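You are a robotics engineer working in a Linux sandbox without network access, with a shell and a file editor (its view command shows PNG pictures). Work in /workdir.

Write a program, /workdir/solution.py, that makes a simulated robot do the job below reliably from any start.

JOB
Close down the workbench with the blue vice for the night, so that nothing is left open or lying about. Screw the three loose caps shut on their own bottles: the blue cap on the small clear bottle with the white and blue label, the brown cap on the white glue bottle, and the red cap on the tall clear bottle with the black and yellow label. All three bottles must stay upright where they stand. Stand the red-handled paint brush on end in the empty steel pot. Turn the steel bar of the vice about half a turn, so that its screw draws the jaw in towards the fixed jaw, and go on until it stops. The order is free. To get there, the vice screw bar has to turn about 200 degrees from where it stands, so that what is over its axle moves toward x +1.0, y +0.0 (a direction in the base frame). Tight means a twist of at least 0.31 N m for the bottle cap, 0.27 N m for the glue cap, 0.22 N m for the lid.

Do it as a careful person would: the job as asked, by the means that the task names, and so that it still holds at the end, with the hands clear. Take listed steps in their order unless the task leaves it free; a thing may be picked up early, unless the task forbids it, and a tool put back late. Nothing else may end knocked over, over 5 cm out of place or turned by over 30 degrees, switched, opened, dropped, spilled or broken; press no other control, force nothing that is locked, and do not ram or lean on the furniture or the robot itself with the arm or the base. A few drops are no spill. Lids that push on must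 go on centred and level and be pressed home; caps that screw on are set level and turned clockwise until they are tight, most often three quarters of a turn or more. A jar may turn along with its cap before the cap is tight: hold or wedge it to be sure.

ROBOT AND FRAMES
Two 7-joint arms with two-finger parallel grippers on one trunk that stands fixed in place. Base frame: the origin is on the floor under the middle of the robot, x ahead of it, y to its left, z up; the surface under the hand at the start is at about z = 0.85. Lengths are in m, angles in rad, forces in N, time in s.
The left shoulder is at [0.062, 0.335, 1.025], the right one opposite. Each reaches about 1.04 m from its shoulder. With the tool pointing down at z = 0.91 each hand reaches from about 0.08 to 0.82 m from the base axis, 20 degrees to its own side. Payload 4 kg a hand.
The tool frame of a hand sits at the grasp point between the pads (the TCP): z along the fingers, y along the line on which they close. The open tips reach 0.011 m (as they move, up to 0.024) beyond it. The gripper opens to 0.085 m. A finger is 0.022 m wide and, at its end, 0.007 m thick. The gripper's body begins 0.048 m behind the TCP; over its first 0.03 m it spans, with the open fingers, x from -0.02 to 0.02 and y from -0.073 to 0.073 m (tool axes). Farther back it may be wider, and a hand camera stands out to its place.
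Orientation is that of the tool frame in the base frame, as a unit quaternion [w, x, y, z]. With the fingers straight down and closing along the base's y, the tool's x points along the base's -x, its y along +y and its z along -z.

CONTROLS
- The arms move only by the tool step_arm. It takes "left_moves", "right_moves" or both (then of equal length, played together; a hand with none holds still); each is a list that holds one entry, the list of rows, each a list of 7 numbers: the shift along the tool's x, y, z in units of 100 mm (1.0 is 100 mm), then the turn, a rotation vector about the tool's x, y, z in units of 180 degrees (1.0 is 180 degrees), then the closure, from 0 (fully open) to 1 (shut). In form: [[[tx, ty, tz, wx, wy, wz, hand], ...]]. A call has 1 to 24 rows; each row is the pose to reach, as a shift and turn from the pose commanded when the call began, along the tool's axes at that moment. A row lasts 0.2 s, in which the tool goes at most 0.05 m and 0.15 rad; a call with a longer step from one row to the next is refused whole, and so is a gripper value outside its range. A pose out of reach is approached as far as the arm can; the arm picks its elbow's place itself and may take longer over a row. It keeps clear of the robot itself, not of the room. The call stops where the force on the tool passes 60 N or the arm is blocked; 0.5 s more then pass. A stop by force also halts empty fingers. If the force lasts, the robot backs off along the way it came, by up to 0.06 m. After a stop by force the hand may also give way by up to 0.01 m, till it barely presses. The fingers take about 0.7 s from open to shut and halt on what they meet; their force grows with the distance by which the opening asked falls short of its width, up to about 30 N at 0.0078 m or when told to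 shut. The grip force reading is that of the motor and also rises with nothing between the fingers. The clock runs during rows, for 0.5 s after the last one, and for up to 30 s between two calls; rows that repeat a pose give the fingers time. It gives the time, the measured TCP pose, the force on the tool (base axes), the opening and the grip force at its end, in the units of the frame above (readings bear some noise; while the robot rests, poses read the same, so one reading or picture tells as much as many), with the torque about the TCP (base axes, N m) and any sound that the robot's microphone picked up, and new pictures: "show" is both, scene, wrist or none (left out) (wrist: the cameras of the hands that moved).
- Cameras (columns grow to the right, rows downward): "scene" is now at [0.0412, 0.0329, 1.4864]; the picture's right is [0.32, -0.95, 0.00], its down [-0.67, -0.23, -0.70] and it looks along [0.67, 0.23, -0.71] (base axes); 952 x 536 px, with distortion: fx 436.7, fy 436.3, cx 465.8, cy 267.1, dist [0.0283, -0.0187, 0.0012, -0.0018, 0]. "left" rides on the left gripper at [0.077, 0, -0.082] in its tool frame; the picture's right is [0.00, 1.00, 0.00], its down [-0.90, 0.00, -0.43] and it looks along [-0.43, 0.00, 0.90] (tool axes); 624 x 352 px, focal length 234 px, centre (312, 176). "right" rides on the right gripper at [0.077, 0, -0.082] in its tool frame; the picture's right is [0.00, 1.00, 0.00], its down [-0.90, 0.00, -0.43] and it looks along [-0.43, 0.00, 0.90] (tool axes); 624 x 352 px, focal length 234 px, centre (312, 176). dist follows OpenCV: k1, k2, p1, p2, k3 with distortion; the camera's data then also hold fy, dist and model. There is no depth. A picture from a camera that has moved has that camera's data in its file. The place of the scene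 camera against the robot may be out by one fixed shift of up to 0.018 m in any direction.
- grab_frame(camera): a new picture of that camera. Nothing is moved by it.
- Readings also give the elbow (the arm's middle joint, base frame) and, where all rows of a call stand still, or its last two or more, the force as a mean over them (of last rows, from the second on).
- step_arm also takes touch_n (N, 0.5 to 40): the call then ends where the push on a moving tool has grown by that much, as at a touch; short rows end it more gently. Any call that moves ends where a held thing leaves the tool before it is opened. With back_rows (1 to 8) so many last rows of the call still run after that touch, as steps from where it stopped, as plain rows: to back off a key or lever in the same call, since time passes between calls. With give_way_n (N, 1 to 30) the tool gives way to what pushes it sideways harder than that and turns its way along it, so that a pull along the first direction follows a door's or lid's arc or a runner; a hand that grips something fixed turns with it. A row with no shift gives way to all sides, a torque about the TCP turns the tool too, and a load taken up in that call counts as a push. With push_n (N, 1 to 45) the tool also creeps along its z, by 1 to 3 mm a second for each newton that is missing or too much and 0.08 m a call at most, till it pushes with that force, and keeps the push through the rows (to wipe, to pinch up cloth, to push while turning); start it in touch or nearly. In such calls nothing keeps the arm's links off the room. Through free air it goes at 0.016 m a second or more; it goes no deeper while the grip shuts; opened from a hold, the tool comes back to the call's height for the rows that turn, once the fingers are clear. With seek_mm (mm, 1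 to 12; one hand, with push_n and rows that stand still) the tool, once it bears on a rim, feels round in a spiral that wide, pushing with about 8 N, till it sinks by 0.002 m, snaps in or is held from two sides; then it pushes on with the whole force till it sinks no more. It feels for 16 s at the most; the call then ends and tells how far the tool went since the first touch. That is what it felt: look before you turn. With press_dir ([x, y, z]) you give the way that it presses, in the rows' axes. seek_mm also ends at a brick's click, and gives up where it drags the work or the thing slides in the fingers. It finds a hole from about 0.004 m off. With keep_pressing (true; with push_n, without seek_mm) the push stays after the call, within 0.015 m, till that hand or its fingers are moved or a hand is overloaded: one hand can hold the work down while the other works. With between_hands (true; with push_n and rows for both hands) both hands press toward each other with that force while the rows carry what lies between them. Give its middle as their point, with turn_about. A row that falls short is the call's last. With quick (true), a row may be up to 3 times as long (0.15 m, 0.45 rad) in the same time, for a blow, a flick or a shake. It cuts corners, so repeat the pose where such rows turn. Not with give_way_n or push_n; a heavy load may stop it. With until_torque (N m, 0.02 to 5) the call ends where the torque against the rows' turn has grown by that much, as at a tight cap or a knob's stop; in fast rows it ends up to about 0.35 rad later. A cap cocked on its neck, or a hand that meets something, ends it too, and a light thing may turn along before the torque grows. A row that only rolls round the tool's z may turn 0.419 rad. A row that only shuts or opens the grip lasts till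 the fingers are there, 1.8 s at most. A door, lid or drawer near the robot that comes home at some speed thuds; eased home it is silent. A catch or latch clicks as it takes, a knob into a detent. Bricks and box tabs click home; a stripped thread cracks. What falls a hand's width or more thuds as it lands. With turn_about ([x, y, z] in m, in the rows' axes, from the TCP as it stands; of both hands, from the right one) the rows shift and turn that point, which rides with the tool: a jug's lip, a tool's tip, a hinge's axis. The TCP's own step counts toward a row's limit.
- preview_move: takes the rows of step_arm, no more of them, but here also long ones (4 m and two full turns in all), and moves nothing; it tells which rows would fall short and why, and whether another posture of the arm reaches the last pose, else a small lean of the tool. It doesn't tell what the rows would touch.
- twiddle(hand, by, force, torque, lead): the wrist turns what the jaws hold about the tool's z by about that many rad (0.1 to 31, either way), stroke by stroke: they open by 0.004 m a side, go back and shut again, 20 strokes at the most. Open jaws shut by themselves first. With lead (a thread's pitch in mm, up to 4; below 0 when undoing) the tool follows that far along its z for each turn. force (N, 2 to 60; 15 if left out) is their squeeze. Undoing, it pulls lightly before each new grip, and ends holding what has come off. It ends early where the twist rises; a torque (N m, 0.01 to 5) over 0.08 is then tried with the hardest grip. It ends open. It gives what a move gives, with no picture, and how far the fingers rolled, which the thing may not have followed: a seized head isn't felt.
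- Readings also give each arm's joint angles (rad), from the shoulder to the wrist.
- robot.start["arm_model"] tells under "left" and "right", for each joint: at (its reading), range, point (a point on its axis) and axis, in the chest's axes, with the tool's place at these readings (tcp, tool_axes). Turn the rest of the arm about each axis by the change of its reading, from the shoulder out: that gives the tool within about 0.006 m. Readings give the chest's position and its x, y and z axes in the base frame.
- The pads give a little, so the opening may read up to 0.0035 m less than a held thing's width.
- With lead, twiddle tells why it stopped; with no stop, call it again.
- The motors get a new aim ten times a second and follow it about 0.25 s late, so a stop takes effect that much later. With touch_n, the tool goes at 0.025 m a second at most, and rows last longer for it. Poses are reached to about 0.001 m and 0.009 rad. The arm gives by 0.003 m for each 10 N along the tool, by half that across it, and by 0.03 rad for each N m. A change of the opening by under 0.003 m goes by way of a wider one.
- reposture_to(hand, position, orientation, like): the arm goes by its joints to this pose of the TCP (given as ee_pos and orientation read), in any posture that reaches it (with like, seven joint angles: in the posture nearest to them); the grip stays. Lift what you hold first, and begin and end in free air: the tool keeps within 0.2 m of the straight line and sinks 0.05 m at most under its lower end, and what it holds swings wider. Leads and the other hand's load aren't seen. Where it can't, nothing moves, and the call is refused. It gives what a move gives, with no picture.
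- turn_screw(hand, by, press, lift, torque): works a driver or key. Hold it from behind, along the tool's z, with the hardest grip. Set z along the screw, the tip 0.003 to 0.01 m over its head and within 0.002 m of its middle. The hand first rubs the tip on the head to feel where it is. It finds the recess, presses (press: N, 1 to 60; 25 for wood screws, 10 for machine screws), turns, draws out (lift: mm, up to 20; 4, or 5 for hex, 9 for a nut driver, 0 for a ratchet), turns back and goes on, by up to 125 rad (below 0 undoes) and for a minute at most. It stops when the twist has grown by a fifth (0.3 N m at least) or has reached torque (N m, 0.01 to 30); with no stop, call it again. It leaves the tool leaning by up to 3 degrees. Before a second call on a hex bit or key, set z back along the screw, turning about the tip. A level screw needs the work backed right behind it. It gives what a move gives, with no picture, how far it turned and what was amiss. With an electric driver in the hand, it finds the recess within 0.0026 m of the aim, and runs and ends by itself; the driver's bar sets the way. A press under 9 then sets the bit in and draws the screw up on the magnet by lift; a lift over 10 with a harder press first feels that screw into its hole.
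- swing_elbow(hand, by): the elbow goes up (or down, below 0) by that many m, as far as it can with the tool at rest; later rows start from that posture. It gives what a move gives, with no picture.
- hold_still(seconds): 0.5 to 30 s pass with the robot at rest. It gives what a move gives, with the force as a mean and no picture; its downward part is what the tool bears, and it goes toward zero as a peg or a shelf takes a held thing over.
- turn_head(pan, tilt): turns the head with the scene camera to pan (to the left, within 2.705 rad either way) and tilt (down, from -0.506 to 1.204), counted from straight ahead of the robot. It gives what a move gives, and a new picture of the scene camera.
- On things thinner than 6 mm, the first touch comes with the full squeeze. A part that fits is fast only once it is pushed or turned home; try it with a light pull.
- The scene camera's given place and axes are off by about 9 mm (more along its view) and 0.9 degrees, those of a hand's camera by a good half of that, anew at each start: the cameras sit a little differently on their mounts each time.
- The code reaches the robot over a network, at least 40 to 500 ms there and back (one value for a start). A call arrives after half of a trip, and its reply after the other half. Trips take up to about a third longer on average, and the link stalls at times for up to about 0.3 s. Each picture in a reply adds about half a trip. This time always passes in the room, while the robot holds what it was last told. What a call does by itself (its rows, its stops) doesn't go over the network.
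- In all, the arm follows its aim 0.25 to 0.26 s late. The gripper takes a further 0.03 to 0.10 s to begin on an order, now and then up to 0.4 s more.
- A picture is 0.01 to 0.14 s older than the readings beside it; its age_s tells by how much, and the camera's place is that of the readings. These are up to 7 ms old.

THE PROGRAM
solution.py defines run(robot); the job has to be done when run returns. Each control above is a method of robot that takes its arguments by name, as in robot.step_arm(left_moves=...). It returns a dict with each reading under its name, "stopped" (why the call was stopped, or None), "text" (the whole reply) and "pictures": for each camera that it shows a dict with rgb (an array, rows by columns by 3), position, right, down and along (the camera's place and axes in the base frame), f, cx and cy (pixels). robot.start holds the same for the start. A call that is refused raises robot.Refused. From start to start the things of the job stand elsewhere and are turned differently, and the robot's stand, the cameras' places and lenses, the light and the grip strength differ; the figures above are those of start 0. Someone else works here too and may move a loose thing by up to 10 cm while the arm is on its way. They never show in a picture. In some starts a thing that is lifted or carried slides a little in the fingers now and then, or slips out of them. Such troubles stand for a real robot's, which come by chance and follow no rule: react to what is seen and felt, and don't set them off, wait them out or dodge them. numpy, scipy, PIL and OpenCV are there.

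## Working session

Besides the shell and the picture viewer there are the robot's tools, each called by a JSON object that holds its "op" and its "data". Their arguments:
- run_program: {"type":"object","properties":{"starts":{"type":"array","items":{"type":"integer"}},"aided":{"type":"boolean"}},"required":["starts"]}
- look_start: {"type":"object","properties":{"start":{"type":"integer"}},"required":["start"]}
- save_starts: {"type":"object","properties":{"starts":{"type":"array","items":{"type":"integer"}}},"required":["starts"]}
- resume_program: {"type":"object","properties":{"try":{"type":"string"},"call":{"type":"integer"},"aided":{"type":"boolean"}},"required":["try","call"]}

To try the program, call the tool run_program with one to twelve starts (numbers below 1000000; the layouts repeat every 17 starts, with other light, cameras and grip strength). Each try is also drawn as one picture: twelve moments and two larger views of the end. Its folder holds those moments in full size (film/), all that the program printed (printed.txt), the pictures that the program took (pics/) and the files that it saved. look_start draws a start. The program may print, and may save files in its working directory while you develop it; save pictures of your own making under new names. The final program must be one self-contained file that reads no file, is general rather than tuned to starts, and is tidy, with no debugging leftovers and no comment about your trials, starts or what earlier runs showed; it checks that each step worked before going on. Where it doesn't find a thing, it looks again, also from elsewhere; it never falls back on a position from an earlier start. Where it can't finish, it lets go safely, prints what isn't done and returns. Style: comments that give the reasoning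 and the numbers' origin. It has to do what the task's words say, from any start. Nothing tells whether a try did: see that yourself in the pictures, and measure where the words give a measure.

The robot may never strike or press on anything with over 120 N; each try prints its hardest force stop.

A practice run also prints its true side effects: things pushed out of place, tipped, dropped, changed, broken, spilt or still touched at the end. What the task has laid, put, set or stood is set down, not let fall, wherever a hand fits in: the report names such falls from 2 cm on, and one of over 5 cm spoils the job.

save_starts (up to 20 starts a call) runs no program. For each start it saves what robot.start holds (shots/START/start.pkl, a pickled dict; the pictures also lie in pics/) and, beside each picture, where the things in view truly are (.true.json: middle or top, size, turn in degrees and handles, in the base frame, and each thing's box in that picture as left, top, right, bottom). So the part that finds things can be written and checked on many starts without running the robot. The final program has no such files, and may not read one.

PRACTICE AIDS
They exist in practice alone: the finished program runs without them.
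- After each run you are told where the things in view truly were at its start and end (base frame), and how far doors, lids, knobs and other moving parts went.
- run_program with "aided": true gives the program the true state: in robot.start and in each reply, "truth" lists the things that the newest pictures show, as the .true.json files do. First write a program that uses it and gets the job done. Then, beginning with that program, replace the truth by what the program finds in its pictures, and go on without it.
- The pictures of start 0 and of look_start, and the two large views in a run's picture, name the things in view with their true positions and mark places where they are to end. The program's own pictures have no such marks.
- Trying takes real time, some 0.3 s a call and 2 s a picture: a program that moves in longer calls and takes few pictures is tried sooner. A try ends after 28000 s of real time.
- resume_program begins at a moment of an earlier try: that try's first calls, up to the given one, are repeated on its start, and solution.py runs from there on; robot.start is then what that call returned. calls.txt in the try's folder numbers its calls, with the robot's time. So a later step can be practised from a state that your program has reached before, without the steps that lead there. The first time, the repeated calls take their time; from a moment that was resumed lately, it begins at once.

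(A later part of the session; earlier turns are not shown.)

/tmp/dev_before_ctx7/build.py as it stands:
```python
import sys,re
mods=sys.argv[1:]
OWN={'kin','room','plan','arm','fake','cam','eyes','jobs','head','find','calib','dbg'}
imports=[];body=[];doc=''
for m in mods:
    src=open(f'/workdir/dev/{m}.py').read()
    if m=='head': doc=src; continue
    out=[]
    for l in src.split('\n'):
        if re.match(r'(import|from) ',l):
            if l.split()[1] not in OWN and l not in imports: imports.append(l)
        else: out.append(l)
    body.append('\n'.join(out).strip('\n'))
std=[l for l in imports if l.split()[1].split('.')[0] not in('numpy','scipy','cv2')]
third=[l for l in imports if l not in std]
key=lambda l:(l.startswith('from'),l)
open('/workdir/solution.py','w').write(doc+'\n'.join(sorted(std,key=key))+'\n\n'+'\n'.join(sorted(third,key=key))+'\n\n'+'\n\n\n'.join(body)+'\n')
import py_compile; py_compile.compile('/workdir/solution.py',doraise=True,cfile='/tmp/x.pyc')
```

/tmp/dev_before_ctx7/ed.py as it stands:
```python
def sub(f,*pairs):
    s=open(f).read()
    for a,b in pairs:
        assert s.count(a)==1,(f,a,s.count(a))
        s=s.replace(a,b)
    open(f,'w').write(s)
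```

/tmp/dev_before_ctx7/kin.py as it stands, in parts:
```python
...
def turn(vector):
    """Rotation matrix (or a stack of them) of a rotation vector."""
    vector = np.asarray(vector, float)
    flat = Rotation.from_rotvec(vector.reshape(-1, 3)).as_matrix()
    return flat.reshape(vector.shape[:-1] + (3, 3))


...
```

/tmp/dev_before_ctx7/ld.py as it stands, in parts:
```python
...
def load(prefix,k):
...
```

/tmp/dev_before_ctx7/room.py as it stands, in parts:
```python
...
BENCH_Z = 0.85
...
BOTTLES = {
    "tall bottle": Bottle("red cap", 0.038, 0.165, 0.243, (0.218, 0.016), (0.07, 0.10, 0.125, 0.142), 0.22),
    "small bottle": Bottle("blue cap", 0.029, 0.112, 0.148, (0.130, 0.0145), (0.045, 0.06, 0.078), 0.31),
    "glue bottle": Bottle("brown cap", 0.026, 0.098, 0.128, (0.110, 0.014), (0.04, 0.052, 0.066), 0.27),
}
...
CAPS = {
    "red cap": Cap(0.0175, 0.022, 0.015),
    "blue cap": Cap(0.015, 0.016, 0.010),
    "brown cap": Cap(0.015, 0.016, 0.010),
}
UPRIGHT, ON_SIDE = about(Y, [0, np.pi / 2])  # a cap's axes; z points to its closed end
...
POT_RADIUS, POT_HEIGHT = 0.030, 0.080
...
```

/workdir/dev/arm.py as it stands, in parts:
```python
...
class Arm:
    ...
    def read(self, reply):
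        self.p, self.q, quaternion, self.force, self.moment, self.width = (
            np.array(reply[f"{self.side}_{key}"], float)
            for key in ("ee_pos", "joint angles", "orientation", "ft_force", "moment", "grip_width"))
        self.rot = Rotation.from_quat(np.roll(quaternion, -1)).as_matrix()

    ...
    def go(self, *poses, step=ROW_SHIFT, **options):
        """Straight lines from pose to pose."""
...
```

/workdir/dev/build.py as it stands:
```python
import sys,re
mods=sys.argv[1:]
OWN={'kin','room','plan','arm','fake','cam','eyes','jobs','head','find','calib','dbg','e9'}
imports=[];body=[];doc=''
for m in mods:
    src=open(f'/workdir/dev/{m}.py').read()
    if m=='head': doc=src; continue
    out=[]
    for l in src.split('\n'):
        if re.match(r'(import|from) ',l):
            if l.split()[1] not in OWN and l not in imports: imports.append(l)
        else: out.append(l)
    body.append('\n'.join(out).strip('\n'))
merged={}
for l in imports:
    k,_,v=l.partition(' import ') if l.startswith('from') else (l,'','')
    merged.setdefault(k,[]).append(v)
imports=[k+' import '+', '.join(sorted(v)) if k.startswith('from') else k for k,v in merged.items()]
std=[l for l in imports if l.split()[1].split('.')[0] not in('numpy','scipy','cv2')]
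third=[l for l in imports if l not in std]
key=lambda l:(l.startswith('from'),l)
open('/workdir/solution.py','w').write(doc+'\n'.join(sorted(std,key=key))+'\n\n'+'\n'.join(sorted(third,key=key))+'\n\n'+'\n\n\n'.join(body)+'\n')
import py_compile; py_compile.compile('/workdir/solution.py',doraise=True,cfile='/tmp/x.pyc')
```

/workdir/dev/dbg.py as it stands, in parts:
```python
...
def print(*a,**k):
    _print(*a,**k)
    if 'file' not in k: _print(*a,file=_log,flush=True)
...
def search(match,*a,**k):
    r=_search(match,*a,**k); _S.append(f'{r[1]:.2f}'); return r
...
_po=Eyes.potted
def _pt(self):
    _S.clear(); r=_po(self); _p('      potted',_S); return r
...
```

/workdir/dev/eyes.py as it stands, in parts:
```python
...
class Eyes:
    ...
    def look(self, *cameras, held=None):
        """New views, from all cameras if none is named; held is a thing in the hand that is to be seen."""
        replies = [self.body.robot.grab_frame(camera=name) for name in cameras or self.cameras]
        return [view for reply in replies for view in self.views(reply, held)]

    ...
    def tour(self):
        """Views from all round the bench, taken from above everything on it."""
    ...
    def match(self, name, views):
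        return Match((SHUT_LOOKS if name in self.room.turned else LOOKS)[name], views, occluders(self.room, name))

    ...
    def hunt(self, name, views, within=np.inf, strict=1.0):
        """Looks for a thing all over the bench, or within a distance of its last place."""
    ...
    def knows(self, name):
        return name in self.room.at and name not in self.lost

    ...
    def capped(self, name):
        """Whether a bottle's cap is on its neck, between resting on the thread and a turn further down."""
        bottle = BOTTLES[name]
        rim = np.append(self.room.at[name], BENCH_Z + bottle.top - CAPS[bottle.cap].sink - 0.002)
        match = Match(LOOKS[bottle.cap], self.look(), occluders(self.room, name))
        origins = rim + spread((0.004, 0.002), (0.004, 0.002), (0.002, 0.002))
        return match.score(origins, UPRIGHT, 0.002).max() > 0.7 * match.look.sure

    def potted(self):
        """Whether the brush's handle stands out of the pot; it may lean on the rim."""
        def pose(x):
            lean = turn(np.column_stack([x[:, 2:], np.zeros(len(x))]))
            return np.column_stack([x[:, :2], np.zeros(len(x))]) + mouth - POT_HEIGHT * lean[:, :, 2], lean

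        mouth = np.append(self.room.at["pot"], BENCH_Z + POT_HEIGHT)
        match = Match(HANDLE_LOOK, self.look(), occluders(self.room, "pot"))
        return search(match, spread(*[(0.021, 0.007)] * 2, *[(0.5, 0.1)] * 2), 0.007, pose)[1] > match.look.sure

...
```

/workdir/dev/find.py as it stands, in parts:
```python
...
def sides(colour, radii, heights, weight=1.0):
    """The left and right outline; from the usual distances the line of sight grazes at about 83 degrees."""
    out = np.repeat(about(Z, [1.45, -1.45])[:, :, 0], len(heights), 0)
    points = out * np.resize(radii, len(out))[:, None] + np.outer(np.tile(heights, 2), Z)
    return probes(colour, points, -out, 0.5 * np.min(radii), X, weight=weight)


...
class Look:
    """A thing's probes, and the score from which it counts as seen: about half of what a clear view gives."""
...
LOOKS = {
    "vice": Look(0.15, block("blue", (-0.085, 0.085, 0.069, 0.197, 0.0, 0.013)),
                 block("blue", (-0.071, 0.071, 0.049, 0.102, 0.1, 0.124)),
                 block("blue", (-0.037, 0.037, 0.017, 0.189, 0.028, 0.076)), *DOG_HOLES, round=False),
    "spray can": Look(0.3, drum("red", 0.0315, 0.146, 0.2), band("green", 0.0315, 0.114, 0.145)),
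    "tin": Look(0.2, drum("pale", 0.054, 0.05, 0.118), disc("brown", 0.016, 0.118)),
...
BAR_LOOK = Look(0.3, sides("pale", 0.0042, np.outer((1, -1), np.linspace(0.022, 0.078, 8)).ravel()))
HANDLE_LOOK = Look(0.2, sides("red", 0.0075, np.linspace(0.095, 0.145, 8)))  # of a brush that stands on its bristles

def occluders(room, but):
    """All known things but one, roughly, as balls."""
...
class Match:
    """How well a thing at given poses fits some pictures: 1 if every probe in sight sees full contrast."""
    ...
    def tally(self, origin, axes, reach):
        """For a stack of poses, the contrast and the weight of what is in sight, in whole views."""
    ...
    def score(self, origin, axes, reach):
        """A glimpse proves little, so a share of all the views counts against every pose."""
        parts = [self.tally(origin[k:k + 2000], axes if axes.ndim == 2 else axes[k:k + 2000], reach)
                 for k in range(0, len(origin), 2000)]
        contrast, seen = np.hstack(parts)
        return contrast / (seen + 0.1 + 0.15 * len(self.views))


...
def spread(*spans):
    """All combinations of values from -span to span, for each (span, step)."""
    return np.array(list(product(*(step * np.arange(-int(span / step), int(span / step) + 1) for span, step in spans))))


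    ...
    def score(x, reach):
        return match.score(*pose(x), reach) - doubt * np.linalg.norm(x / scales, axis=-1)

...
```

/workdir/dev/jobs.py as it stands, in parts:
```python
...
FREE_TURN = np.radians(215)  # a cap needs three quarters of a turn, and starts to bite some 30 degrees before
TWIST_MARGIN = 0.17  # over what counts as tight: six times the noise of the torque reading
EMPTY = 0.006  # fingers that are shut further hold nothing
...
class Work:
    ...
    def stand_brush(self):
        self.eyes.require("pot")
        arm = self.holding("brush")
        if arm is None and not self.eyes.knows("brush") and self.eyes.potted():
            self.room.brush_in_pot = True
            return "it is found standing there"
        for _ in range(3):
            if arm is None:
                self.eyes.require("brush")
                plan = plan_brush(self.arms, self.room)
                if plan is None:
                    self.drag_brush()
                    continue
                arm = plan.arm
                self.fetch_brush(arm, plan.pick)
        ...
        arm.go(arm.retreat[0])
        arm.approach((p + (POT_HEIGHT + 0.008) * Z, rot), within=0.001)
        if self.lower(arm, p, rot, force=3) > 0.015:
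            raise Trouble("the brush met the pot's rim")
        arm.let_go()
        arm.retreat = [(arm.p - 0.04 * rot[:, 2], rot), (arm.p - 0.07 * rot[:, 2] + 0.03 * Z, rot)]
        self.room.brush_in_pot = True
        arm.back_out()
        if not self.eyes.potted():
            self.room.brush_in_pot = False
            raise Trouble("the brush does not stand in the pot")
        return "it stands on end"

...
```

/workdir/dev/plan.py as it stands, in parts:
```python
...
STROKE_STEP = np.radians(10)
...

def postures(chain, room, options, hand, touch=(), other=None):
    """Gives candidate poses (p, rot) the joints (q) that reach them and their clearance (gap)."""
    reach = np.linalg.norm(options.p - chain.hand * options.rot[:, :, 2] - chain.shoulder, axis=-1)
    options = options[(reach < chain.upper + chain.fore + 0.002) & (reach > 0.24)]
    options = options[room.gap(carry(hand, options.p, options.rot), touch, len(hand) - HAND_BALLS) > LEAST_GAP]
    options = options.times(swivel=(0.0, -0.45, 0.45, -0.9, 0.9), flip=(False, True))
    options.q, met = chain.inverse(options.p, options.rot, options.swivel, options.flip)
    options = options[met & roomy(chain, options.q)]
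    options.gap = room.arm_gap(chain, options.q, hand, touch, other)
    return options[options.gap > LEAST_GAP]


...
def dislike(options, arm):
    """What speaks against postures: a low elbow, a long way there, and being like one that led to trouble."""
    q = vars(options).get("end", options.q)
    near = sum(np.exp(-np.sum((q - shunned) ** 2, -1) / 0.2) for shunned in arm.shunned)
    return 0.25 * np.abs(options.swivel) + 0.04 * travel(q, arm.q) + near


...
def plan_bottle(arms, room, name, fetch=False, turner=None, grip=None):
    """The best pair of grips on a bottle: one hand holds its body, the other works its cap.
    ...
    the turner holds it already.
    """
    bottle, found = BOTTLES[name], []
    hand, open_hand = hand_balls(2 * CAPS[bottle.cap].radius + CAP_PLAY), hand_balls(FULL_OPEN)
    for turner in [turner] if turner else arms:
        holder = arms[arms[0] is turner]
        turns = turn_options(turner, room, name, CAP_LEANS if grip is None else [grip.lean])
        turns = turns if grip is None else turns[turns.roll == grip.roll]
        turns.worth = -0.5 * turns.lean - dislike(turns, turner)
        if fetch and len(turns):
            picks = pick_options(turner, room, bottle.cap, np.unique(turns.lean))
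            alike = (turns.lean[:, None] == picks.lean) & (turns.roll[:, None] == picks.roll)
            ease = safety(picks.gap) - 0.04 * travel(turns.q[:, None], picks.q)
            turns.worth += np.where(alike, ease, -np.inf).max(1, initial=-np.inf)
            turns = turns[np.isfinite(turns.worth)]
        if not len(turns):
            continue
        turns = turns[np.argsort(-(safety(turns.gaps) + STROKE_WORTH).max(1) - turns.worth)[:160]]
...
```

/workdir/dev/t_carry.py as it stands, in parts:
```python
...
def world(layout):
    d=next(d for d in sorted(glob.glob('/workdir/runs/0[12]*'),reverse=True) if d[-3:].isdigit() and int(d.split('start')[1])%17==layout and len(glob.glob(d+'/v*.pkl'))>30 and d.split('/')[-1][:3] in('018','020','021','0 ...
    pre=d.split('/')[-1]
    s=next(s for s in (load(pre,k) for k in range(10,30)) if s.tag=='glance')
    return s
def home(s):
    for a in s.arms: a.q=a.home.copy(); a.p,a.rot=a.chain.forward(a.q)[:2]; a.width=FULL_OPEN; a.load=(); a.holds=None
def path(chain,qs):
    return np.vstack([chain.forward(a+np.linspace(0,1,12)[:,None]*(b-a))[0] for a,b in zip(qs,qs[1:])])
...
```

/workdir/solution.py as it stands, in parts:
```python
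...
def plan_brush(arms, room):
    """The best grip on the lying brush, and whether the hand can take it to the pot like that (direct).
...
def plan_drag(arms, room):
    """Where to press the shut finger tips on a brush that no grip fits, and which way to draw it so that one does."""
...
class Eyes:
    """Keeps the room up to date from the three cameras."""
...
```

View /workdir/dev/v.jpg

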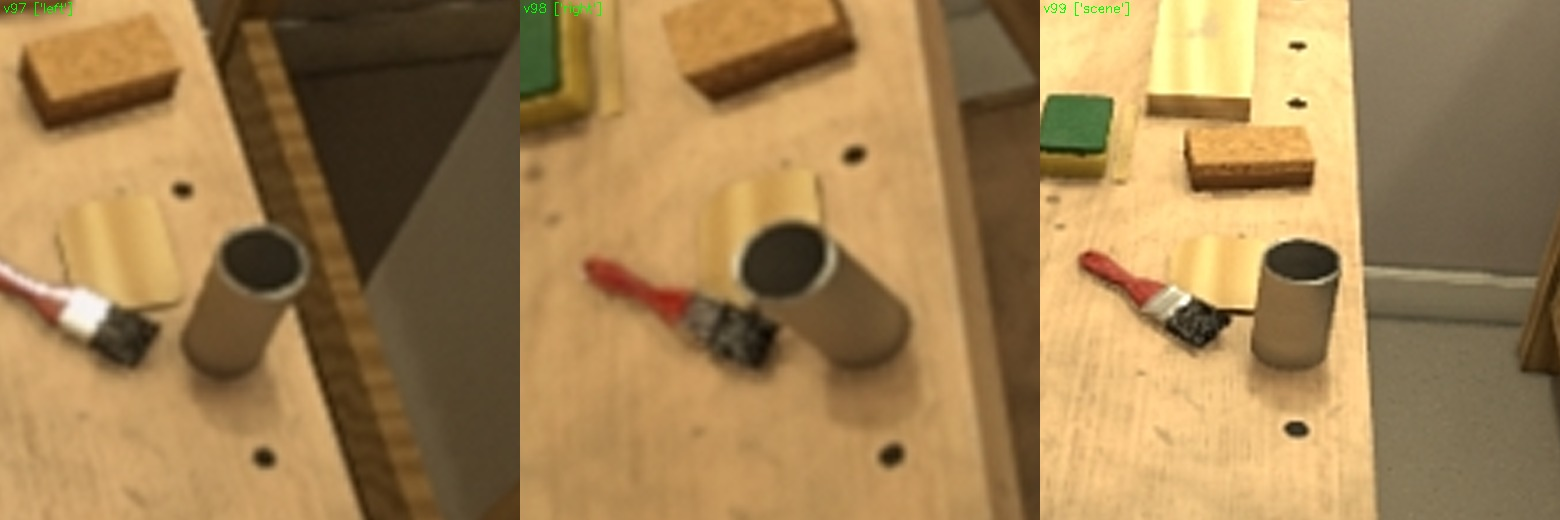

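```bash
cd /workdir/dev; export OMP_NUM_THREADS=1; cat > t_pot2.py <<'E'
"""Per-view evidence of potted() and capped() in the debug runs."""
from ld import *
import sys,re
np.set_printoptions(precision=2,suppress=True,linewidth=170)
def per_view(look,views,balls,origin,axes):
    out=[]
    for v in views:
        c,s=Match(look,[v],balls).tally(origin,axes,0.002); out.append((c[0],s[0]))
    return np.array(out)
runs=[d for d in sorted(glob.glob('/workdir/runs/0*')) if d.split('/')[-1]>='021' and glob.glob(d+'/log.txt') and glob.glob(d+'/v030.pkl')]
for d in runs[int(sys.argv[1])::2]:
    pre=d.split('/')[-1]
    for m in re.finditer(r"  (potted|capped) \[(.*?)\] t=\S+ real=\S+ v(\d+) (\w+)",open(d+'/log.txt').read()):
        k=int(m[3]); ss=[load(pre,j) for j in (k-2,k-1,k)]; s=ss[-1]
        views=[v for x in ss for v in s.eyes.views(x.rec)]
        if m[1]=='potted':
            mouth=np.append(s.room.at['pot'],BENCH_Z+POT_HEIGHT)
            def pose(x):
                lean=turn(np.column_stack([x[:,2:],np.zeros(len(x))]))
                return np.column_stack([x[:,:2],np.zeros(len(x))])+mouth-POT_HEIGHT*lean[:,:,2],lean
            balls=occluders(s.room,'pot')
            x,sc=search(Match(HANDLE_LOOK,views,balls),spread(*[(0.021,0.007)]*2,*[(0.5,0.1)]*2),0.007,pose)
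            pv=per_view(HANDLE_LOOK,views,balls,*pose(x[None]))
            s.room.at.pop('brush',None); best=[]
            f=s.eyes.fit; s.eyes.fit=lambda *a:(best.append(f(*a)),best[-1])[1]
            s.eyes.hunt('brush',views)
            print('P',pre,m[4],'%.2f'%sc,pv[:,0],pv[:,1],'lying %.2f'%best[0][1],flush=True)
        else:
            name=m[2].strip("'"); b=BOTTLES[name]; balls=occluders(s.room,name)
            rim=np.append(s.room.at[name],BENCH_Z+b.top-CAPS[b.cap].sink-0.002); o=rim+spread((0.004,0.002),(0.004,0.002),(0.002,0.002))
            sc=Match(LOOKS[b.cap],views,balls).score(o,UPRIGHT,0.002); pv=per_view(LOOKS[b.cap],views,balls,o[[sc.argmax()]],UPRIGHT)
            print('C',pre,name[:4],m[4],'%.2f'%sc.max(),pv[:,0],pv[:,1],flush=True)
E
(timeout 560 python3 t_pot2.py 0 > o1.txt 2>&1 &  timeout 560 python3 t_pot2.py 1 > o2.txt 2>&1; wait); cat o1.txt o2.txt | grep ^P | sort -k4 | cut -c3-; cat o1.txt o2.txt | grep "^C.*False" | sort -k5 -r | head -8;  cat o1.txt o2.txt | grep "^C.*True" | sort -k5 | head -10; cat o1.txt o2.txt | grep -v "^[PC]" | head
```

```text
023_start23 False 0.00 [0. 0. 0.] [1.   0.56 1.  ] lying 0.45
033_start208 False 0.00 [0. 0. 0.] [1.   0.94 1.  ] lying 0.60
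022_start111 False 0.00 [0. 0. 0.] [1. 1. 1.] lying 0.38
022_start111 False 0.00 [0. 0. 0.] [1. 1. 1.] lying 0.40
021_start107 False 0.00 [0. 0. 0.] [1. 1. 1.] lying 0.54
023_start20 False 0.01 [0.   0.   0.04] [1. 1. 1.] lying 0.39
045_start221 True 0.22 [0.   0.79 0.  ] [1. 1. 1.] lying 0.46
023_start19 True 0.35 [0.27 0.71 0.18] [1.   1.   0.75] lying 0.15
028_start128 True 0.36 [0.33 0.49 0.44] [1. 1. 1.] lying 0.10
023_start113 True 0.38 [0.22 0.73 0.39] [1. 1. 1.] lying 0.17
023_start114 True 0.38 [0.87 0.1  0.02] [1.   1.   0.06] lying 0.12
021_start107 True 0.39 [0.59 0.37 0.23] [1.  1.  0.5] lying 0.14
023_start23 True 0.40 [0.23 0.68 0.36] [0.94 1.   0.69] lying 0.18
022_start111 True 0.40 [0.55 0.35 0.52] [1. 1. 1.] lying 0.16
021_start106 True 0.42 [0.49 0.62 0.38] [1. 1. 1.] lying 0.19
028_start123 True 0.42 [0.58 0.55 0.37] [1. 1. 1.] lying 0.20
028_start126 True 0.42 [0.67 0.57 0.25] [1. 1. 1.] lying 0.20
028_start122 True 0.42 [0.94 0.   0.11] [1.   0.   0.94] lying 0.14
029_start126 True 0.45 [0.73 0.61 0.25] [1. 1. 1.] lying 0.24
021_start100 True 0.46 [0.48 0.57 0.4 ] [1.   1.   0.63] lying 0.13
023_start115 True 0.49 [0.46 0.74 0.53] [1. 1. 1.] lying 0.14
033_start208 True 0.52 [0.8 0.  0. ] [1. 0. 0.] lying 0.18
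028_start121 True 0.53 [0.04 0.79 0.32] [0.12 1.   0.5 ] lying 0.11
021_start101 True 0.57 [0.   0.88 0.  ] [0. 1. 0.] lying 0.08
028_start127 True 0.57 [0.81 0.49 0.71] [1. 1. 1.] lying 0.14
044_start207 True 0.57 [0.88 0.   0.58] [1. 0. 1.] lying 0.12
028_start124 True 0.58 [0.82 0.72 0.51] [1. 1. 1.] lying 0.16
045_start218 True 0.59 [0.62 0.84 0.35] [1.  1.  0.5] lying 0.15
021_start105 True 0.60 [0.86 0.   0.67] [1. 0. 1.] lying 0.12
024_start120 True 0.60 [0.93 0.   0.  ] [1. 0. 0.] lying 0.10
023_start116 True 0.61 [0.   0.95 0.  ] [0. 1. 0.] lying 0.17
023_start20 True 0.63 [0.86 0.73 0.  ] [1. 1. 0.] lying 0.19
028_start125 True 0.63 [0.98 0.   0.  ] [1. 0. 0.] lying 0.14
021_start108 True 0.63 [0.98 0.   0.  ] [1. 0. 0.] lying 0.16
C 024_start120 smal False 0.16 [0.23 0.   0.18] [1. 0. 1.]
C 045_start221 smal False 0.16 [0.19 0.   0.23] [1. 0. 1.]
C 045_start221 smal False 0.16 [0.17 0.   0.23] [1. 0. 1.]
C 028_start127 smal False 0.04 [-0.01  0.16  0.  ] [1. 1. 1.]
C 024_start120 tall False 0.03 [0.04 0.   0.03] [1. 0. 1.]
C 024_start120 tall False 0.03 [0.04 0.   0.03] [1. 0. 1.]
C 024_start120 glue False 0.03 [0.  0.  0.1] [1.  0.5 1. ]
C 024_start120 glue False 0.03 [ 0.   -0.02  0.1 ] [1.  0.3 1. ]
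C 045_start218 tall True 0.47 [0.82 0.28 0.57] [1. 1. 1.]
C 021_start106 glue True 0.49 [0.76 0.17 0.81] [1. 1. 1.]
C 028_start124 tall True 0.51 [0.88 0.24 0.69] [1. 1. 1.]
C 028_start122 tall True 0.52 [0.72 0.42 0.7 ] [1. 1. 1.]
C 023_start20 tall True 0.52 [0.76 0.41 0.66] [1. 1. 1.]
C 029_start126 tall True 0.52 [0.8  0.32 0.47] [1.  0.5 1. ]
C 021_start106 tall True 0.52 [0.9  0.29 0.67] [1. 1. 1.]
C 021_start101 glue True 0.52 [0.96 0.49 0.4 ] [1. 1. 1.]
C 021_start100 glue True 0.53 [0.61 0.5  0.76] [1. 1. 1.]
C 021_start105 tall True 0.53 [0.77 0.39 0.69] [1.   1.   0.95]
```

```bash
cd /workdir/runs; for d in 044_start207 045_start218 045_start221; do grep -h "ready_cap \['tall\|screw_cap \['tall" $d/log.txt | cut -c1-330; done; grep -h "out of reach" 045_start218/log.txt | cut -c1-400; sed -n '/OFFSET \[-0.0023/,/seat_cap/p' 045_start218/log.txt | cut -c1-170; echo; grep -h "screw_cap \['" 02[1-9]*/log.txt 033*/log.txt | sed -E "s/.*((\[[-0-9.]+\]){4})  screw_cap \['(....).*/\3 \1/" | sort | grep tall | tr '\n' ' '
```

```text
  ready_cap ['tall bottle'] t=332.3 real=15 v41 sc 7.6 turn left yaw 22 lean 56 roll 0 stroke 60 gap 33 | hold yaw 21 lean 76 roll -180 h 0.125 in 0.007 gap 18
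[-0.02][0.04][0.02][-0.01][-0.02][0.02][-0.02][0.01][0.03][-0.01][-0.01][0.01][-0.04][0.08][0.09][0.24][0.24][0.36][0.34][0.37][0.64]  screw_cap ['tall bottle'] t=435.3 real=59 v46 0.6388328652231925
  ready_cap ['tall bottle'] t=385.6 real=19 v41 sc 8.3 turn left yaw 22 lean 47 roll 0 stroke 60 gap 24 | hold yaw 33 lean 87 roll 0 h 0.125 in 0.016 gap 21
  ready_cap ['tall bottle'] t=527.7 real=21 v51 sc 8.0 turn left yaw 22 lean 47 roll 0 stroke 60 gap 36 | hold yaw 33 lean 87 roll -180 h 0.142 in 0.016 gap 21
[0.01][0.02][0.03][0.01][0.03][0.02][-0.01][-0.01][-0.01][0.02][0.04][0.01][0.02][0.05][0.19][0.28][0.29][0.38][0.42]  screw_cap ['tall bottle'] t=638.5 real=77 v56 0.41995898682083316
  ready_cap ['tall bottle'] t=573.2 real=21 v77 sc 8.0 turn left yaw 45 lean 56 roll 0 stroke 60 gap 35 | hold yaw 36 lean 87 roll 0 h 0.1 in 0.016 gap 21
[-0.05][0.02][0.02][-0.01][-0.02][0.07][-0.04][0.02][0.02][0.01][0.00][-0.01][-0.03][0.02][0.10][0.30][0.28][0.35][0.36][0.39][0.81]  screw_cap ['tall bottle'] t=678.8 real=63 v82 0.8114284759735041
    text: 421.7 left hand out of reach, approached as far as the arm can: row 1 (row 1: joint 4 at its end (1 is at the shoulder); short by 0.01 m and 0.017 rad)
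    text: 446.0 left hand out of reach, approached as far as the arm can: row 4 (row 4: joint 4 at its end (1 is at the shoulder); short by 0.0 m and 0.0 rad) | the left tool went since the first touch: [0.0002, -0.0015, 0.0008]
    text: 449.7 left hand out of reach, approached as far as the arm can: row 1 (row 1: joint 4 at its end (1 is at the shoulder); short by 0.003 m and 0.017 rad)
    text: 458.2 left hand out of reach, approached as far as the arm can: row 4 (row 4: joint 4 at its end (1 is at the shoulder); short by 0.0 m and 0.0 rad) | the left tool went since the first touch: [-0.0011, -0.0026, -0.0006]
    text: 460.6 left hand out of reach, approached as far as the arm can: row 1 (row 1: joint 4 at its end (1 is at the shoulder); short by 0.005 m and 0.017 rad)
   OFFSET [-0.0023  0.0011  0.    ]
    text: 421.7 left hand out of reach, approached as far as the arm can: row 1 (row 1: joint 4 at its end (1 is at the shoulder); short by 0.01 m and 0.017 rad)
    stop: 428.7 stopped in row 6 (left hand): the force on the tool changed by as much as was asked; the commanded pose now li 
    text: 446.0 left hand out of reach, approached as far as the arm can: row 4 (row 4: joint 4 at its end (1 is at the shoulder); short by 0.0 m and 0.0 rad) | the left 
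    text: 449.7 left hand out of reach, approached as far as the arm can: row 1 (row 1: joint 4 at its end (1 is at the shoulder); short by 0.003 m and 0.017 rad)
    stop: 455.5 stopped in row 6 (left hand): the force on the tool changed by as much as was asked; the commanded pose now li 
    text: 458.2 left hand out of reach, approached as far as the arm can: row 4 (row 4: joint 4 at its end (1 is at the shoulder); short by 0.0 m and 0.0 rad) | the left 
  !seat_cap: the red cap did not go over the neck

tall [0.16][0.28][0.29][0.40] tall [0.17][0.25][0.36][0.40] tall [0.17][0.29][0.34][0.42] tall [0.18][0.23][0.33][0.41] tall [0.18][0.28][0.30][0.40] tall [0.18][0.29][0.35][0.44] tall [0.18][0.30][0.30][0.40] tall [0.19][0.21][0.34][0.40] tall [0.20][0.27][0.32][0.41] tall [0.24][0.33][0.39][0.44] tall [0.25][0.31][0.33][0.40] tall [0.26][0.27][0.38][0.42] tall [0.26][0.30][0.36][0.45] tall [0.26][0.33][0.32][0.41] tall [0.26][0.33][0.37][0.41] tall [0.27][0.31][0.35][0.42] tall [0.28][0.34][0.37][0.40] tall [0.28][0.37][0.34][0.39] tall [0.29][0.33][0.36][0.39] tall [0.30][0.33][0.36][0.42] tall [0.30][0.33][0.37][0.40] tall [0.31][0.35][0.32][0.44] tall [0.31][0.37][0.39][0.42] tall [0.33][0.37][0.36][0.40] tall [0.35][0.34][0.39][0.41] 
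```

```bash
cd /workdir/dev; export OMP_NUM_THREADS=1; cat > t_reach.py <<'E'
"""Offline: the turner's reserve of reach in each plan."""
from t_carry import *
for L in map(int,sys.argv[1:]):
    s=world(L)
    for name in ['tall bottle']:
        home(s); room=s.room
        for n,b in BOTTLES.items():
            if n!=name: room.at.pop(b.cap,None)
        plan=plan_bottle(s.arms,room,name,fetch=True) or plan_bottle(s.arms,room,name)
        c=plan.turner.chain; t=plan.turn
        reserve=lambda p,rot:1000*(c.upper+c.fore-np.linalg.norm(p-c.hand*rot[:,2]-c.shoulder))
        h=plan.hold; ch=plan.holder.chain
        print(L,room.at[name],'lean %d stroke %d gap %d'%(np.degrees(t.lean),np.degrees(plan.stroke),plan.gap*1000),'elbow',t.path[:int(plan.stroke/STROKE_STEP+1.5),3],'reserve %.1f over %.1f'%(reserve(t.p,t.rot),reserve(t.p+.027*Z,t.rot)),'hold elbow %.2f'%h.q[3],flush=True)
print(c.limit[3],c.upper,c.fore)
E
(timeout 560 python3 t_reach.py 0 1 2 3 4 5 6 7 8 > o1.txt 2>&1 &  timeout 560 python3 t_reach.py 9 10 11 12 13 14 15 16 > o2.txt 2>&1; wait); cat o1.txt o2.txt; grep -c "out of reach" ../runs/0[2-4]*/log.txt | grep -v ":0"; python3 - <<'E'
from ld import *
for k in range(44,48):
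    s=load('045_start218',k); print(k,s.tag,s.arms[0].q.round(2))
E
```

```text
0 [0.88 0.26] lean 56 stroke 59 gap 35 elbow [0.37 0.77 0.99 1.13 1.2  1.22 1.18] reserve 10.6 over 0.8 hold elbow 0.62
1 [0.82 0.32] lean 47 stroke 70 gap 28 elbow [0.64 0.89 1.05 1.16 1.22 1.24 1.21 1.14] reserve 35.0 over 23.4 hold elbow 0.37
2 [0.74 0.25] lean 28 stroke 100 gap 33 elbow [0.69 0.82 0.92 0.99 1.03 1.04 1.03 0.99 0.91 0.81 0.67] reserve 41.9 over 27.7 hold elbow 1.21
3 [0.95 0.2 ] lean 56 stroke 59 gap 32 elbow [0.34 0.63 0.75 0.79 0.74 0.61 0.32] reserve 10.6 over 0.9 hold elbow 0.14
4 [0.8  0.34] lean 38 stroke 59 gap 35 elbow [0.52 0.75 0.9  1.   1.06 1.07 1.05] reserve 24.4 over 11.7 hold elbow 0.28
5 [0.85 0.31] lean 47 stroke 70 gap 37 elbow [0.33 0.69 0.88 1.01 1.08 1.1  1.07 1.  ] reserve 9.5 over -1.7 hold elbow 0.42
6 [0.71 0.33] lean 14 stroke 90 gap 37 elbow [0.66 0.71 0.73 0.74 0.73 0.7  0.65 0.58 0.48 0.33] reserve 38.7 over 23.6 hold elbow 0.99
7 [0.63 0.43] lean 28 stroke 59 gap 30 elbow [0.97 1.09 1.2  1.28 1.35 1.4  1.43] reserve 83.7 over 68.6 hold elbow 0.63
8 [0.9  0.15] lean 56 stroke 50 gap 30 elbow [0.34 0.7  0.88 0.97 1.   0.96] reserve 10.7 over 0.9 hold elbow 0.90
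[0.03 2.53] 0.4207163545422772 0.31436289834340614
9 [0.71 0.14] lean 28 stroke 100 gap 37 elbow [0.85 0.94 1.01 1.05 1.06 1.05 1.   0.93 0.83 0.69 0.5 ] reserve 63.5 over 48.9 hold elbow 1.42
10 [0.6  0.52] lean 47 stroke 50 gap 20 elbow [1.19 1.36 1.51 1.63 1.73 1.81] reserve 124.0 over 110.7 hold elbow 0.09
11 [0.81 0.33] lean 38 stroke 70 gap 37 elbow [0.42 0.69 0.86 0.96 1.02 1.04 1.01 0.95] reserve 15.1 over 2.6 hold elbow 0.60
12 [0.8  0.27] lean 28 stroke 70 gap 25 elbow [0.5  0.62 0.68 0.7  0.68 0.61 0.49 0.27] reserve 22.8 over 9.0 hold elbow 0.97
13 [0.82 0.32] lean 28 stroke 59 gap 37 elbow [0.38 0.53 0.6  0.62 0.59 0.52 0.37] reserve 13.0 over -0.6 hold elbow 0.63
14 [0.91 0.21] lean 47 stroke 59 gap 23 elbow [0.32 0.58 0.69 0.72 0.68 0.57 0.3 ] reserve 9.3 over -1.9 hold elbow 0.59
15 [0.65 0.47] lean 47 stroke 50 gap 7 elbow [1.06 1.24 1.4  1.53 1.64 1.72] reserve 98.1 over 85.3 hold elbow 0.32
16 [0.86 0.09] lean 47 stroke 59 gap 37 elbow [0.59 0.76 0.85 0.88 0.84 0.75 0.57] reserve 31.2 over 19.6 hold elbow 0.59
[0.03 2.53] 0.4207999792141339 0.31439742478730026
../runs/021_start101/log.txt:1
../runs/021_start105/log.txt:1
../runs/021_start108/log.txt:1
../runs/022_start111/log.txt:1
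../runs/023_start113/log.txt:1
../runs/023_start114/log.txt:1
../runs/023_start23/log.txt:1
../runs/024_start120/log.txt:1
../runs/028_start122/log.txt:1
../runs/028_start125/log.txt:1
../runs/028_start128/log.txt:1
../runs/045_start218/log.txt:5
44 pinpoint tall bottle [ 0.47  0.68  0.05  0.73  0.59  1.18 -0.91]
45 start [ 0.47  0.68  0.05  0.73  0.59  1.18 -0.91]
46 held_cap [ 0.47  0.68  0.05  0.73  0.59  1.18 -0.91]
47 glance [ 0.15 -0.3  -0.    1.2  -0.    1.5   0.  ]
```

```bash
cd /workdir/dev; export OMP_NUM_THREADS=1; python3 - <<'E'
from ed import sub
sub('plan.py',
('''def postures(chain, room, options, hand, touch=(), other=None):
    """Gives candidate poses (p, rot) the joints (q) that reach them and their clearance (gap)."""
    reach = np.linalg.norm(options.p - chain.hand * options.rot[:, :, 2] - chain.shoulder, axis=-1)
    options = options[(reach < chain.upper + chain.fore + 0.002) & (reach > 0.24)]
''','''def spare_reach(chain, p, rot):
    """How much farther from the shoulder the wrist could go."""
    return chain.upper + chain.fore - np.linalg.norm(p - chain.hand * rot[:, :, 2] - chain.shoulder, axis=-1)


def postures(chain, room, options, hand, touch=(), other=None):
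    """Gives candidate poses (p, rot) the joints (q) that reach them and their clearance (gap)."""
    spare = spare_reach(chain, options.p, options.rot)
    options = options[(spare > -0.002) & (spare < 0.495)]  # beyond that the elbow is folded to its end
'''),
('''        turns.worth = -0.5 * turns.lean - dislike(turns, turner)
''','''        # Over the neck the hand needs about 15 mm of reach to spare, for feeling round.
        spare = spare_reach(turner.chain, turns.p + CAPS[bottle.cap].sink * Z, turns.rot)
        turns.worth = -0.5 * turns.lean - dislike(turns, turner) - np.clip(1 - spare / 0.015, 0, 1)
'''))
sub('find.py',("HANDLE_LOOK = Look(0.2, sides(","HANDLE_LOOK = Look(0.27, sides("))
sub('eyes.py',
("return match.score(origins, UPRIGHT, 0.002).max() > 0.7 * match.look.sure","return match.score(origins, UPRIGHT, 0.002).max() > 0.85 * match.look.sure"),
("    def potted(self):","    def potted(self, views):"),
("match = Match(HANDLE_LOOK, self.look(), occluders","match = Match(HANDLE_LOOK, views, occluders"))
sub('jobs.py',
("TWIST_MARGIN = 0.17  # over what counts as tight: six times the noise of the torque reading","TWIST_MARGIN = 0.14  # over what counts as tight: five times the noise of the torque reading"),
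('''        if arm is None and not self.eyes.knows("brush") and self.eyes.potted():
            self.room.brush_in_pot = True
            return "it is found standing there"
''','''        # A lost brush may be in the pot. But from one side a brush that lies behind the pot looks as if it stood
        # in it, so the bench is searched first, and then the pot is seen from all round.
        if arm is None and not (self.eyes.knows("brush") or self.eyes.hunt("brush", self.eyes.look(), strict=1.3)):
            if self.eyes.potted(self.eyes.tour()):
                self.room.at.pop("brush", None)
                self.room.brush_in_pot = True
                return "it is found standing there"
'''),
("        if not self.eyes.potted():","        if not self.eyes.potted(self.eyes.look()):"))
E
(timeout 560 python3 t_reach.py 0 3 5 8 > o1.txt 2>&1 &  timeout 560 python3 t_reach.py 11 12 13 14 15 > o2.txt 2>&1; wait); cat o1.txt o2.txt; tail -25 dbg.py; cat e9.py | head -30
```

```text
0 [0.88 0.26] lean 56 stroke 50 gap 36 elbow [0.77 0.99 1.13 1.2  1.22 1.19] reserve 49.1 over 38.8 hold elbow 0.62
3 [0.95 0.2 ] lean 56 stroke 50 gap 32 elbow [0.63 0.76 0.79 0.75 0.61 0.32] reserve 35.6 over 25.5 hold elbow 0.14
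5 [0.85 0.31] lean 38 stroke 59 gap 29 elbow [0.57 0.71 0.79 0.81 0.78 0.7  0.55] reserve 28.9 over 16.1 hold elbow 0.41
8 [0.9  0.15] lean 56 stroke 40 gap 30 elbow [0.7  0.88 0.97 1.   0.96] reserve 43.4 over 33.2 hold elbow 0.90
[0.03 2.53] 0.4207163545422772 0.31436289834340614
11 [0.81 0.33] lean 38 stroke 59 gap 37 elbow [0.7  0.86 0.96 1.02 1.04 1.01 0.95] reserve 41.3 over 28.3 hold elbow 0.60
12 [0.8  0.27] lean 28 stroke 70 gap 25 elbow [0.5  0.62 0.68 0.7  0.68 0.61 0.49 0.27] reserve 22.8 over 9.0 hold elbow 0.97
13 [0.82 0.32] lean 38 stroke 70 gap 25 elbow [0.65 0.82 0.93 0.99 1.01 0.98 0.92 0.81] reserve 38.1 over 25.1 hold elbow 0.70
14 [0.91 0.21] lean 47 stroke 50 gap 23 elbow [0.58 0.69 0.73 0.69 0.57 0.31] reserve 30.2 over 18.7 hold elbow 0.59
15 [0.65 0.47] lean 47 stroke 50 gap 7 elbow [1.06 1.24 1.4  1.53 1.64 1.72] reserve 98.1 over 85.3 hold elbow 0.32
[0.03 2.53] 0.42072653541092264 0.31438819975849275
    setattr(Work,n,g)
for _x in ('close_bottle','stand_brush','close_vice','empty_hands'): _tb(_x)
_te=Eyes.tell_ends
def _e(self,name,view):
    a=self.room.lie[name][:,2].copy(); _te(self,name,view); return (a.round(1),self.room.lie[name][:,2].round(1),_T.get(name,{}).get('tilt'))
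Eyes.tell_ends=_e
_ih=Eyes.in_hand
def _i(self,arm,cams,origin,axes,*a,**k):
    _S.clear(); r=_ih(self,arm,cams,origin,axes,*a,**k); t=_T.get(arm.holds); out=''
    if r and t:
        c=(np.array(t['centre'])-arm.p)@arm.rot
        if arm.holds=='brush': d=unit(c-(np.array(t['handles'][0])-arm.p)@arm.rot); out=((r[0]+r[1]@(BRUSH_HALF,0,.006)-(c+BRUSH_HALF*d))@r[1]*1000).round(1)
        else: out=((r[0]+r[1][:,2]*CAPS[arm.holds].height/2-c)*1000).round(1),t['tilt']
    _p('      in_hand',len(cams),_S,r and ((r[0]-origin)*1000).round(1),'err',out); return r
Eyes.in_hand=_i
_ms=Match.score
def _m(self,*a):
    r=_ms(self,*a)
    if _tag[-1].startswith(('capped','bar_angle')): _p(f'      score {r.max():.2f}')
    return r
Match.score=_m
_po=Eyes.potted
def _pt(self):
    _S.clear(); r=_po(self); _p('      potted',_S); return r
Eyes.potted=_pt
# practice only: each cap is let go once on its way, to exercise the recovery; the side look at the brush is forced
_carry=Work.carry_to; _dropped=set(); _rng=np.random.default_rng()
def _c(self,arm,goal):
    if arm.holds in CAPS and arm.holds not in _dropped:
        _dropped.add(arm.holds); arm.back_out()
        way=Way(arm.chain,self.room,arm.q,goal,arm.hand,arm.other.balls).find()
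        s=_rng.uniform(0.1,1)*len(way)
        for k,q in enumerate(way):
            if s<=k: break
            arm.swing(arm.q+min(s-k,1)*(q-arm.q))
        _p('  DROP',arm.holds,arm.p); arm.grip(0.06); arm.rest(3); arm.grip(0)
        self.check_grip(arm)
    return _carry(self,arm,goal)
Work.carry_to=_c
_hb=Eyes.held_brush
def _h(self,arm):
    o,a=arm.source.grasp; arm.source.grasp=(o+(0.004,0,0.006),a); return _hb(self,arm)
Eyes.held_brush=_h
```

```bash
cd /workdir/dev; export OMP_NUM_THREADS=1; python3 - <<'E'
from ed import sub
sub('dbg.py',("def _pt(self):\n    _S.clear(); r=_po(self);","def _pt(self,views):\n    _S.clear(); r=_po(self,views);"))
E
python3 - <<'E'
from t_carry import *
ss=[load('045_start221',j) for j in (97,98,99)]; s=ss[-1]; views=[v for x in ss for v in s.eyes.views(x.rec)]
print('potted',s.eyes.potted(views),'hunt',s.eyes.hunt('brush',views,strict=1.3),s.room.at.get('brush'))
p=plan_brush(s.arms,s.room); print(p and (p.arm.side,p.direct,p.pick.grip,p.pick.skew,np.degrees(p.pick.lean),p.pick.gap))
if not p: d=plan_drag(s.arms,s.room); print(d and d.shift)
E
cat > e15.py <<'E'
# practice only: the first check of the potted brush is taken as failed, to exercise the look from all round
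_pot=Eyes.potted; _first=[True]
def _q(self,views):
    r=_pot(self,views)
    if r and _first: _first.clear(); return False
    return r
Eyes.potted=_q
E
python3 build.py kin room plan arm cam find eyes jobs dbg e15
```

```text
potted False hunt True [0.93 0.05 4.  ]
None
[-0.02  0.05  0.  ]
```

{"op": "run_program", "data": {"starts": [218], "aided": true}}

```text
start 218: the program ran to its end; ended at 685 s after 358 calls; force stops 0; side effects: none; picture: runs/046_start218/film.png
truly, at the start (base frame, m): alcohol bottle middle [0.699, 0.23, 0.924], turned 68.0 degrees; round glue bottle middle [0.684, 0.335, 0.914], turned 104.0 degrees; sugar soap bottle middle [0.912, 0.214, 0.971], turned 31.0 degrees; paint brush middle [0.67, -0.004, 0.856], turned 123.0 degrees; brush pot middle [0.899, 0.097, 0.89], turned -152.0 degrees; vice screw bar middle [0.38, -0.149, 0.896], turned to 200.0 degrees (shut 0.0, open 200.0); vice jaw middle [0.38, -0.074, 0.92], slid to 0.0033 (shut 0.0, open 0.08); wood stain tin middle [0.45, 0.425, 0.909], turned -10.0 degrees
truly, at the end (base frame, m): alcohol bottle middle [0.7, 0.229, 0.924], turned 68.0 degrees; round glue bottle middle [0.684, 0.336, 0.914], turned 104.0 degrees; sugar soap bottle middle [0.912, 0.214, 0.971], turned 31.0 degrees; paint brush middle [0.914, 0.105, 0.924], turned -151.0 degrees; brush pot middle [0.899, 0.097, 0.89], turned -152.0 degrees; vice screw bar middle [0.38, -0.145, 0.896], turned to -0.0 degrees (shut 0.0, open 200.0)
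truly, parts that move: vice screw bar turns from 0 (shut) to 200 (open) degrees: 200 at the start, -0 to 200 on the way, -0 at the end; vice jaw slides from 0 (shut) to 80 (open) mm: 3.3 at the start, -0 to 3.3 on the way, -0 at the end; left side bench drawer slides from 0 (shut) to 385 (open) mm: 0 at the start, 0 to 0 on the way, 0 at the end
Done closing the glue bottle: tight at 0.43 N m after 261 degrees.
Done closing the small bottle: tight at 0.53 N m after 262 degrees.
Done closing the tall bottle: tight at 0.40 N m after 269 degrees.
While standing the brush in the pot: the fingers did not shut properly on the brush.
While standing the brush in the pot: the brush does not stand in the pot.
Done standing the brush in the pot: it is found standing there.
Done closing the vice: at its stop after 201 degrees.
All five jobs are done.
```

```bash
cd /workdir/runs; grep -h "since the first\|seat_cap\|!\|potted\|hunt brush\|out of reach\|screw_cap" 046*/log.txt | cut -c1-220
```

```text
      hunt brush 11v s=0.41 True err [ 1.2 -1.1  1.6]
  seat_cap ['glue bottle'] t=136.7 real=18 v20 left [0.6806 0.3344 0.9963] w 0.0292 [0.6839 0.3365 0.9686]
[-0.07][0.04][-0.01][-0.01][0.01][0.02][-0.00][-0.03][0.00][0.03][-0.00][0.01][0.12][0.24][0.34][0.43]  screw_cap ['glue bottle'] t=176.4 real=47 v20 0.4293333825409694
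    text: 272.2 the left tool went since the first touch: [-0.0011, -0.0003, -0.0095]
  seat_cap ['small bottle'] t=272.2 real=27 v33 left [0.698  0.2326 1.0162] w 0.0295 [0.7005 0.2299 0.9884]
[0.03][0.01][-0.01][0.04][-0.02][0.03][-0.06][0.02][0.01][0.00][0.02][0.01][-0.02][0.08][0.22][0.33][0.39][0.53]  screw_cap ['small bottle'] t=325.4 real=76 v33 0.5329421324661128
  seat_cap ['tall bottle'] t=416.5 real=30 v46 left [0.9016 0.2126 1.1038] w 0.0344 [0.9118 0.2147 1.078 ]
[-0.03][0.04][0.02][0.06][-0.00][-0.00][0.02][0.02][0.03][0.04][0.00][0.07][0.02][0.02][0.04][0.18][-0.04][0.18][0.28][0.34][0.40]  screw_cap ['tall bottle'] t=480.1 real=121 v46 0.40267288109968863
  !fetch_brush: the fingers did not shut properly on the brush
      hunt brush 3v s=0.44 True err [-0.9 -1.1 14.7]
  potted [] t=586.3 real=0 v71 True
      potted ['0.47']
      hunt brush 3v s=0.26 False err 
  potted [] t=630.5 real=0 v85 True
      potted ['0.51']
```

```bash
cd /workdir/runs; sed -n '/Done closing the tall/,/Done standing/p' 046*/log.txt | cut -c1-200 | head -40; grep -l "did not shut properly" */log.txt */printed.txt | tr '\n' ' '
```

```text
Done closing the tall bottle: tight at 0.40 N m after 269 degrees.
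  glance [] t=498.7 real=4 v52 None
      confirm brush 1v s=0.65 True err [ 0.2 -1.1 -1.7]
  pinpoint ['brush'] t=509.7 real=1 v53 right [ 0.7093 -0.0823  0.9745] w 0.0511 True
      confirm brush 1v s=0.62 True err [ 1.4 -3.1 -4.9]
  pinpoint ['brush'] t=513.9 real=1 v54 right [ 0.7029 -0.0634  0.9097] w 0.0511 True
    stop: 518.5 stopped in row 1 (right hand): the held thing left the tool; the commanded pose is now the measured one []
  !fetch_brush: the fingers did not shut properly on the brush
While standing the brush in the pot: the fingers did not shut properly on the brush.
   MOVED brush [ 0.67   -0.004   2.1468] [0.672  0.02   1.5184] t 527.5 [array([0.3872, 0.2794, 1.3938]), array([ 0.3769, -0.4265,  1.394 ])]
      confirm brush 3v s=0.21 False err [ -0.6 -27.1 623.4]
      hunt brush 3v s=0.44 True err [-0.9 -1.1 14.7]
  glance [] t=527.5 real=6 v57 None
      confirm brush 1v s=0.61 True err [-0.6 -1.1 11.4]
  pinpoint ['brush'] t=540.9 real=1 v58 right [ 0.6681 -0.0505  0.9782] w 0.044 True
      confirm brush 1v s=0.65 True err [-0.6 -1.8 11.4]
  pinpoint ['brush'] t=545.2 real=1 v59 right [ 0.6677 -0.0396  0.9113] w 0.044 True
  fetch_brush [] t=555.7 real=21 v59 right [ 0.6679 -0.0543  0.9765] w 0.0216 None
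      in_hand 3 ['0.35'] [0. 0. 0.] err [-2.1 -0.8  0.7]
  held_brush [] t=555.7 real=5 v62 right [ 0.6679 -0.0543  0.9765] w 0.0216 2
      confirm pot 1v s=0.19 False err [0.4 0. ]
      confirm pot 3v s=0.53 True err [0.4 0. ]
  pinpoint ['pot'] t=569.9 real=5 v65 right [0.8796 0.0866 1.0994] w 0.0216 True
      in_hand 3 ['0.37'] [0. 0. 0.] err [-1.2  3.1 -0.2]
  held_brush [] t=569.9 real=5 v68 right [0.8796 0.0866 1.0994] w 0.0216 2
    stop: 583.1 stopped in row 3 (right hand): the force on the tool changed by as much as was asked; the commanded pose now l 
  lower [] t=583.1 real=5 v68 right [0.88   0.0876 0.9929] w 0.0216 0.007727304089837683
  potted [] t=586.3 real=0 v71 True
      potted ['0.47']
While standing the brush in the pot: the brush does not stand in the pot.
  glance [] t=595.2 real=4 v74 None
      hunt brush 3v s=0.26 False err 
  look_at [] t=603.7 real=5 v78 right [ 0.4387 -0.0851  1.262 ] w 0.0436 1
  look_at [] t=607.2 real=3 v79 right [ 0.7689 -0.0189  1.1891] w 0.0436 1
  look_at [] t=611.5 real=4 v80 right [0.5591 0.0957 1.189 ] w 0.0436 1
  look_at [] t=618.9 real=3 v81 left [0.4403 0.2224 1.2624] w 0.0532 1
  look_at [] t=618.9 real=0 v81 left [0.4403 0.2224 1.2624] w 0.0532 0
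  look_at [] t=625.6 real=6 v82 left [0.5394 0.1466 1.189 ] w 0.0532 1
  tour [] t=630.5 real=30 v85 8
  potted [] t=630.5 real=0 v85 True
017_start23/log.txt 046_start218/log.txt 008_start0/printed.txt 017_start23/printed.txt 037_start220/printed.txt 046_start218/printed.txt 
```

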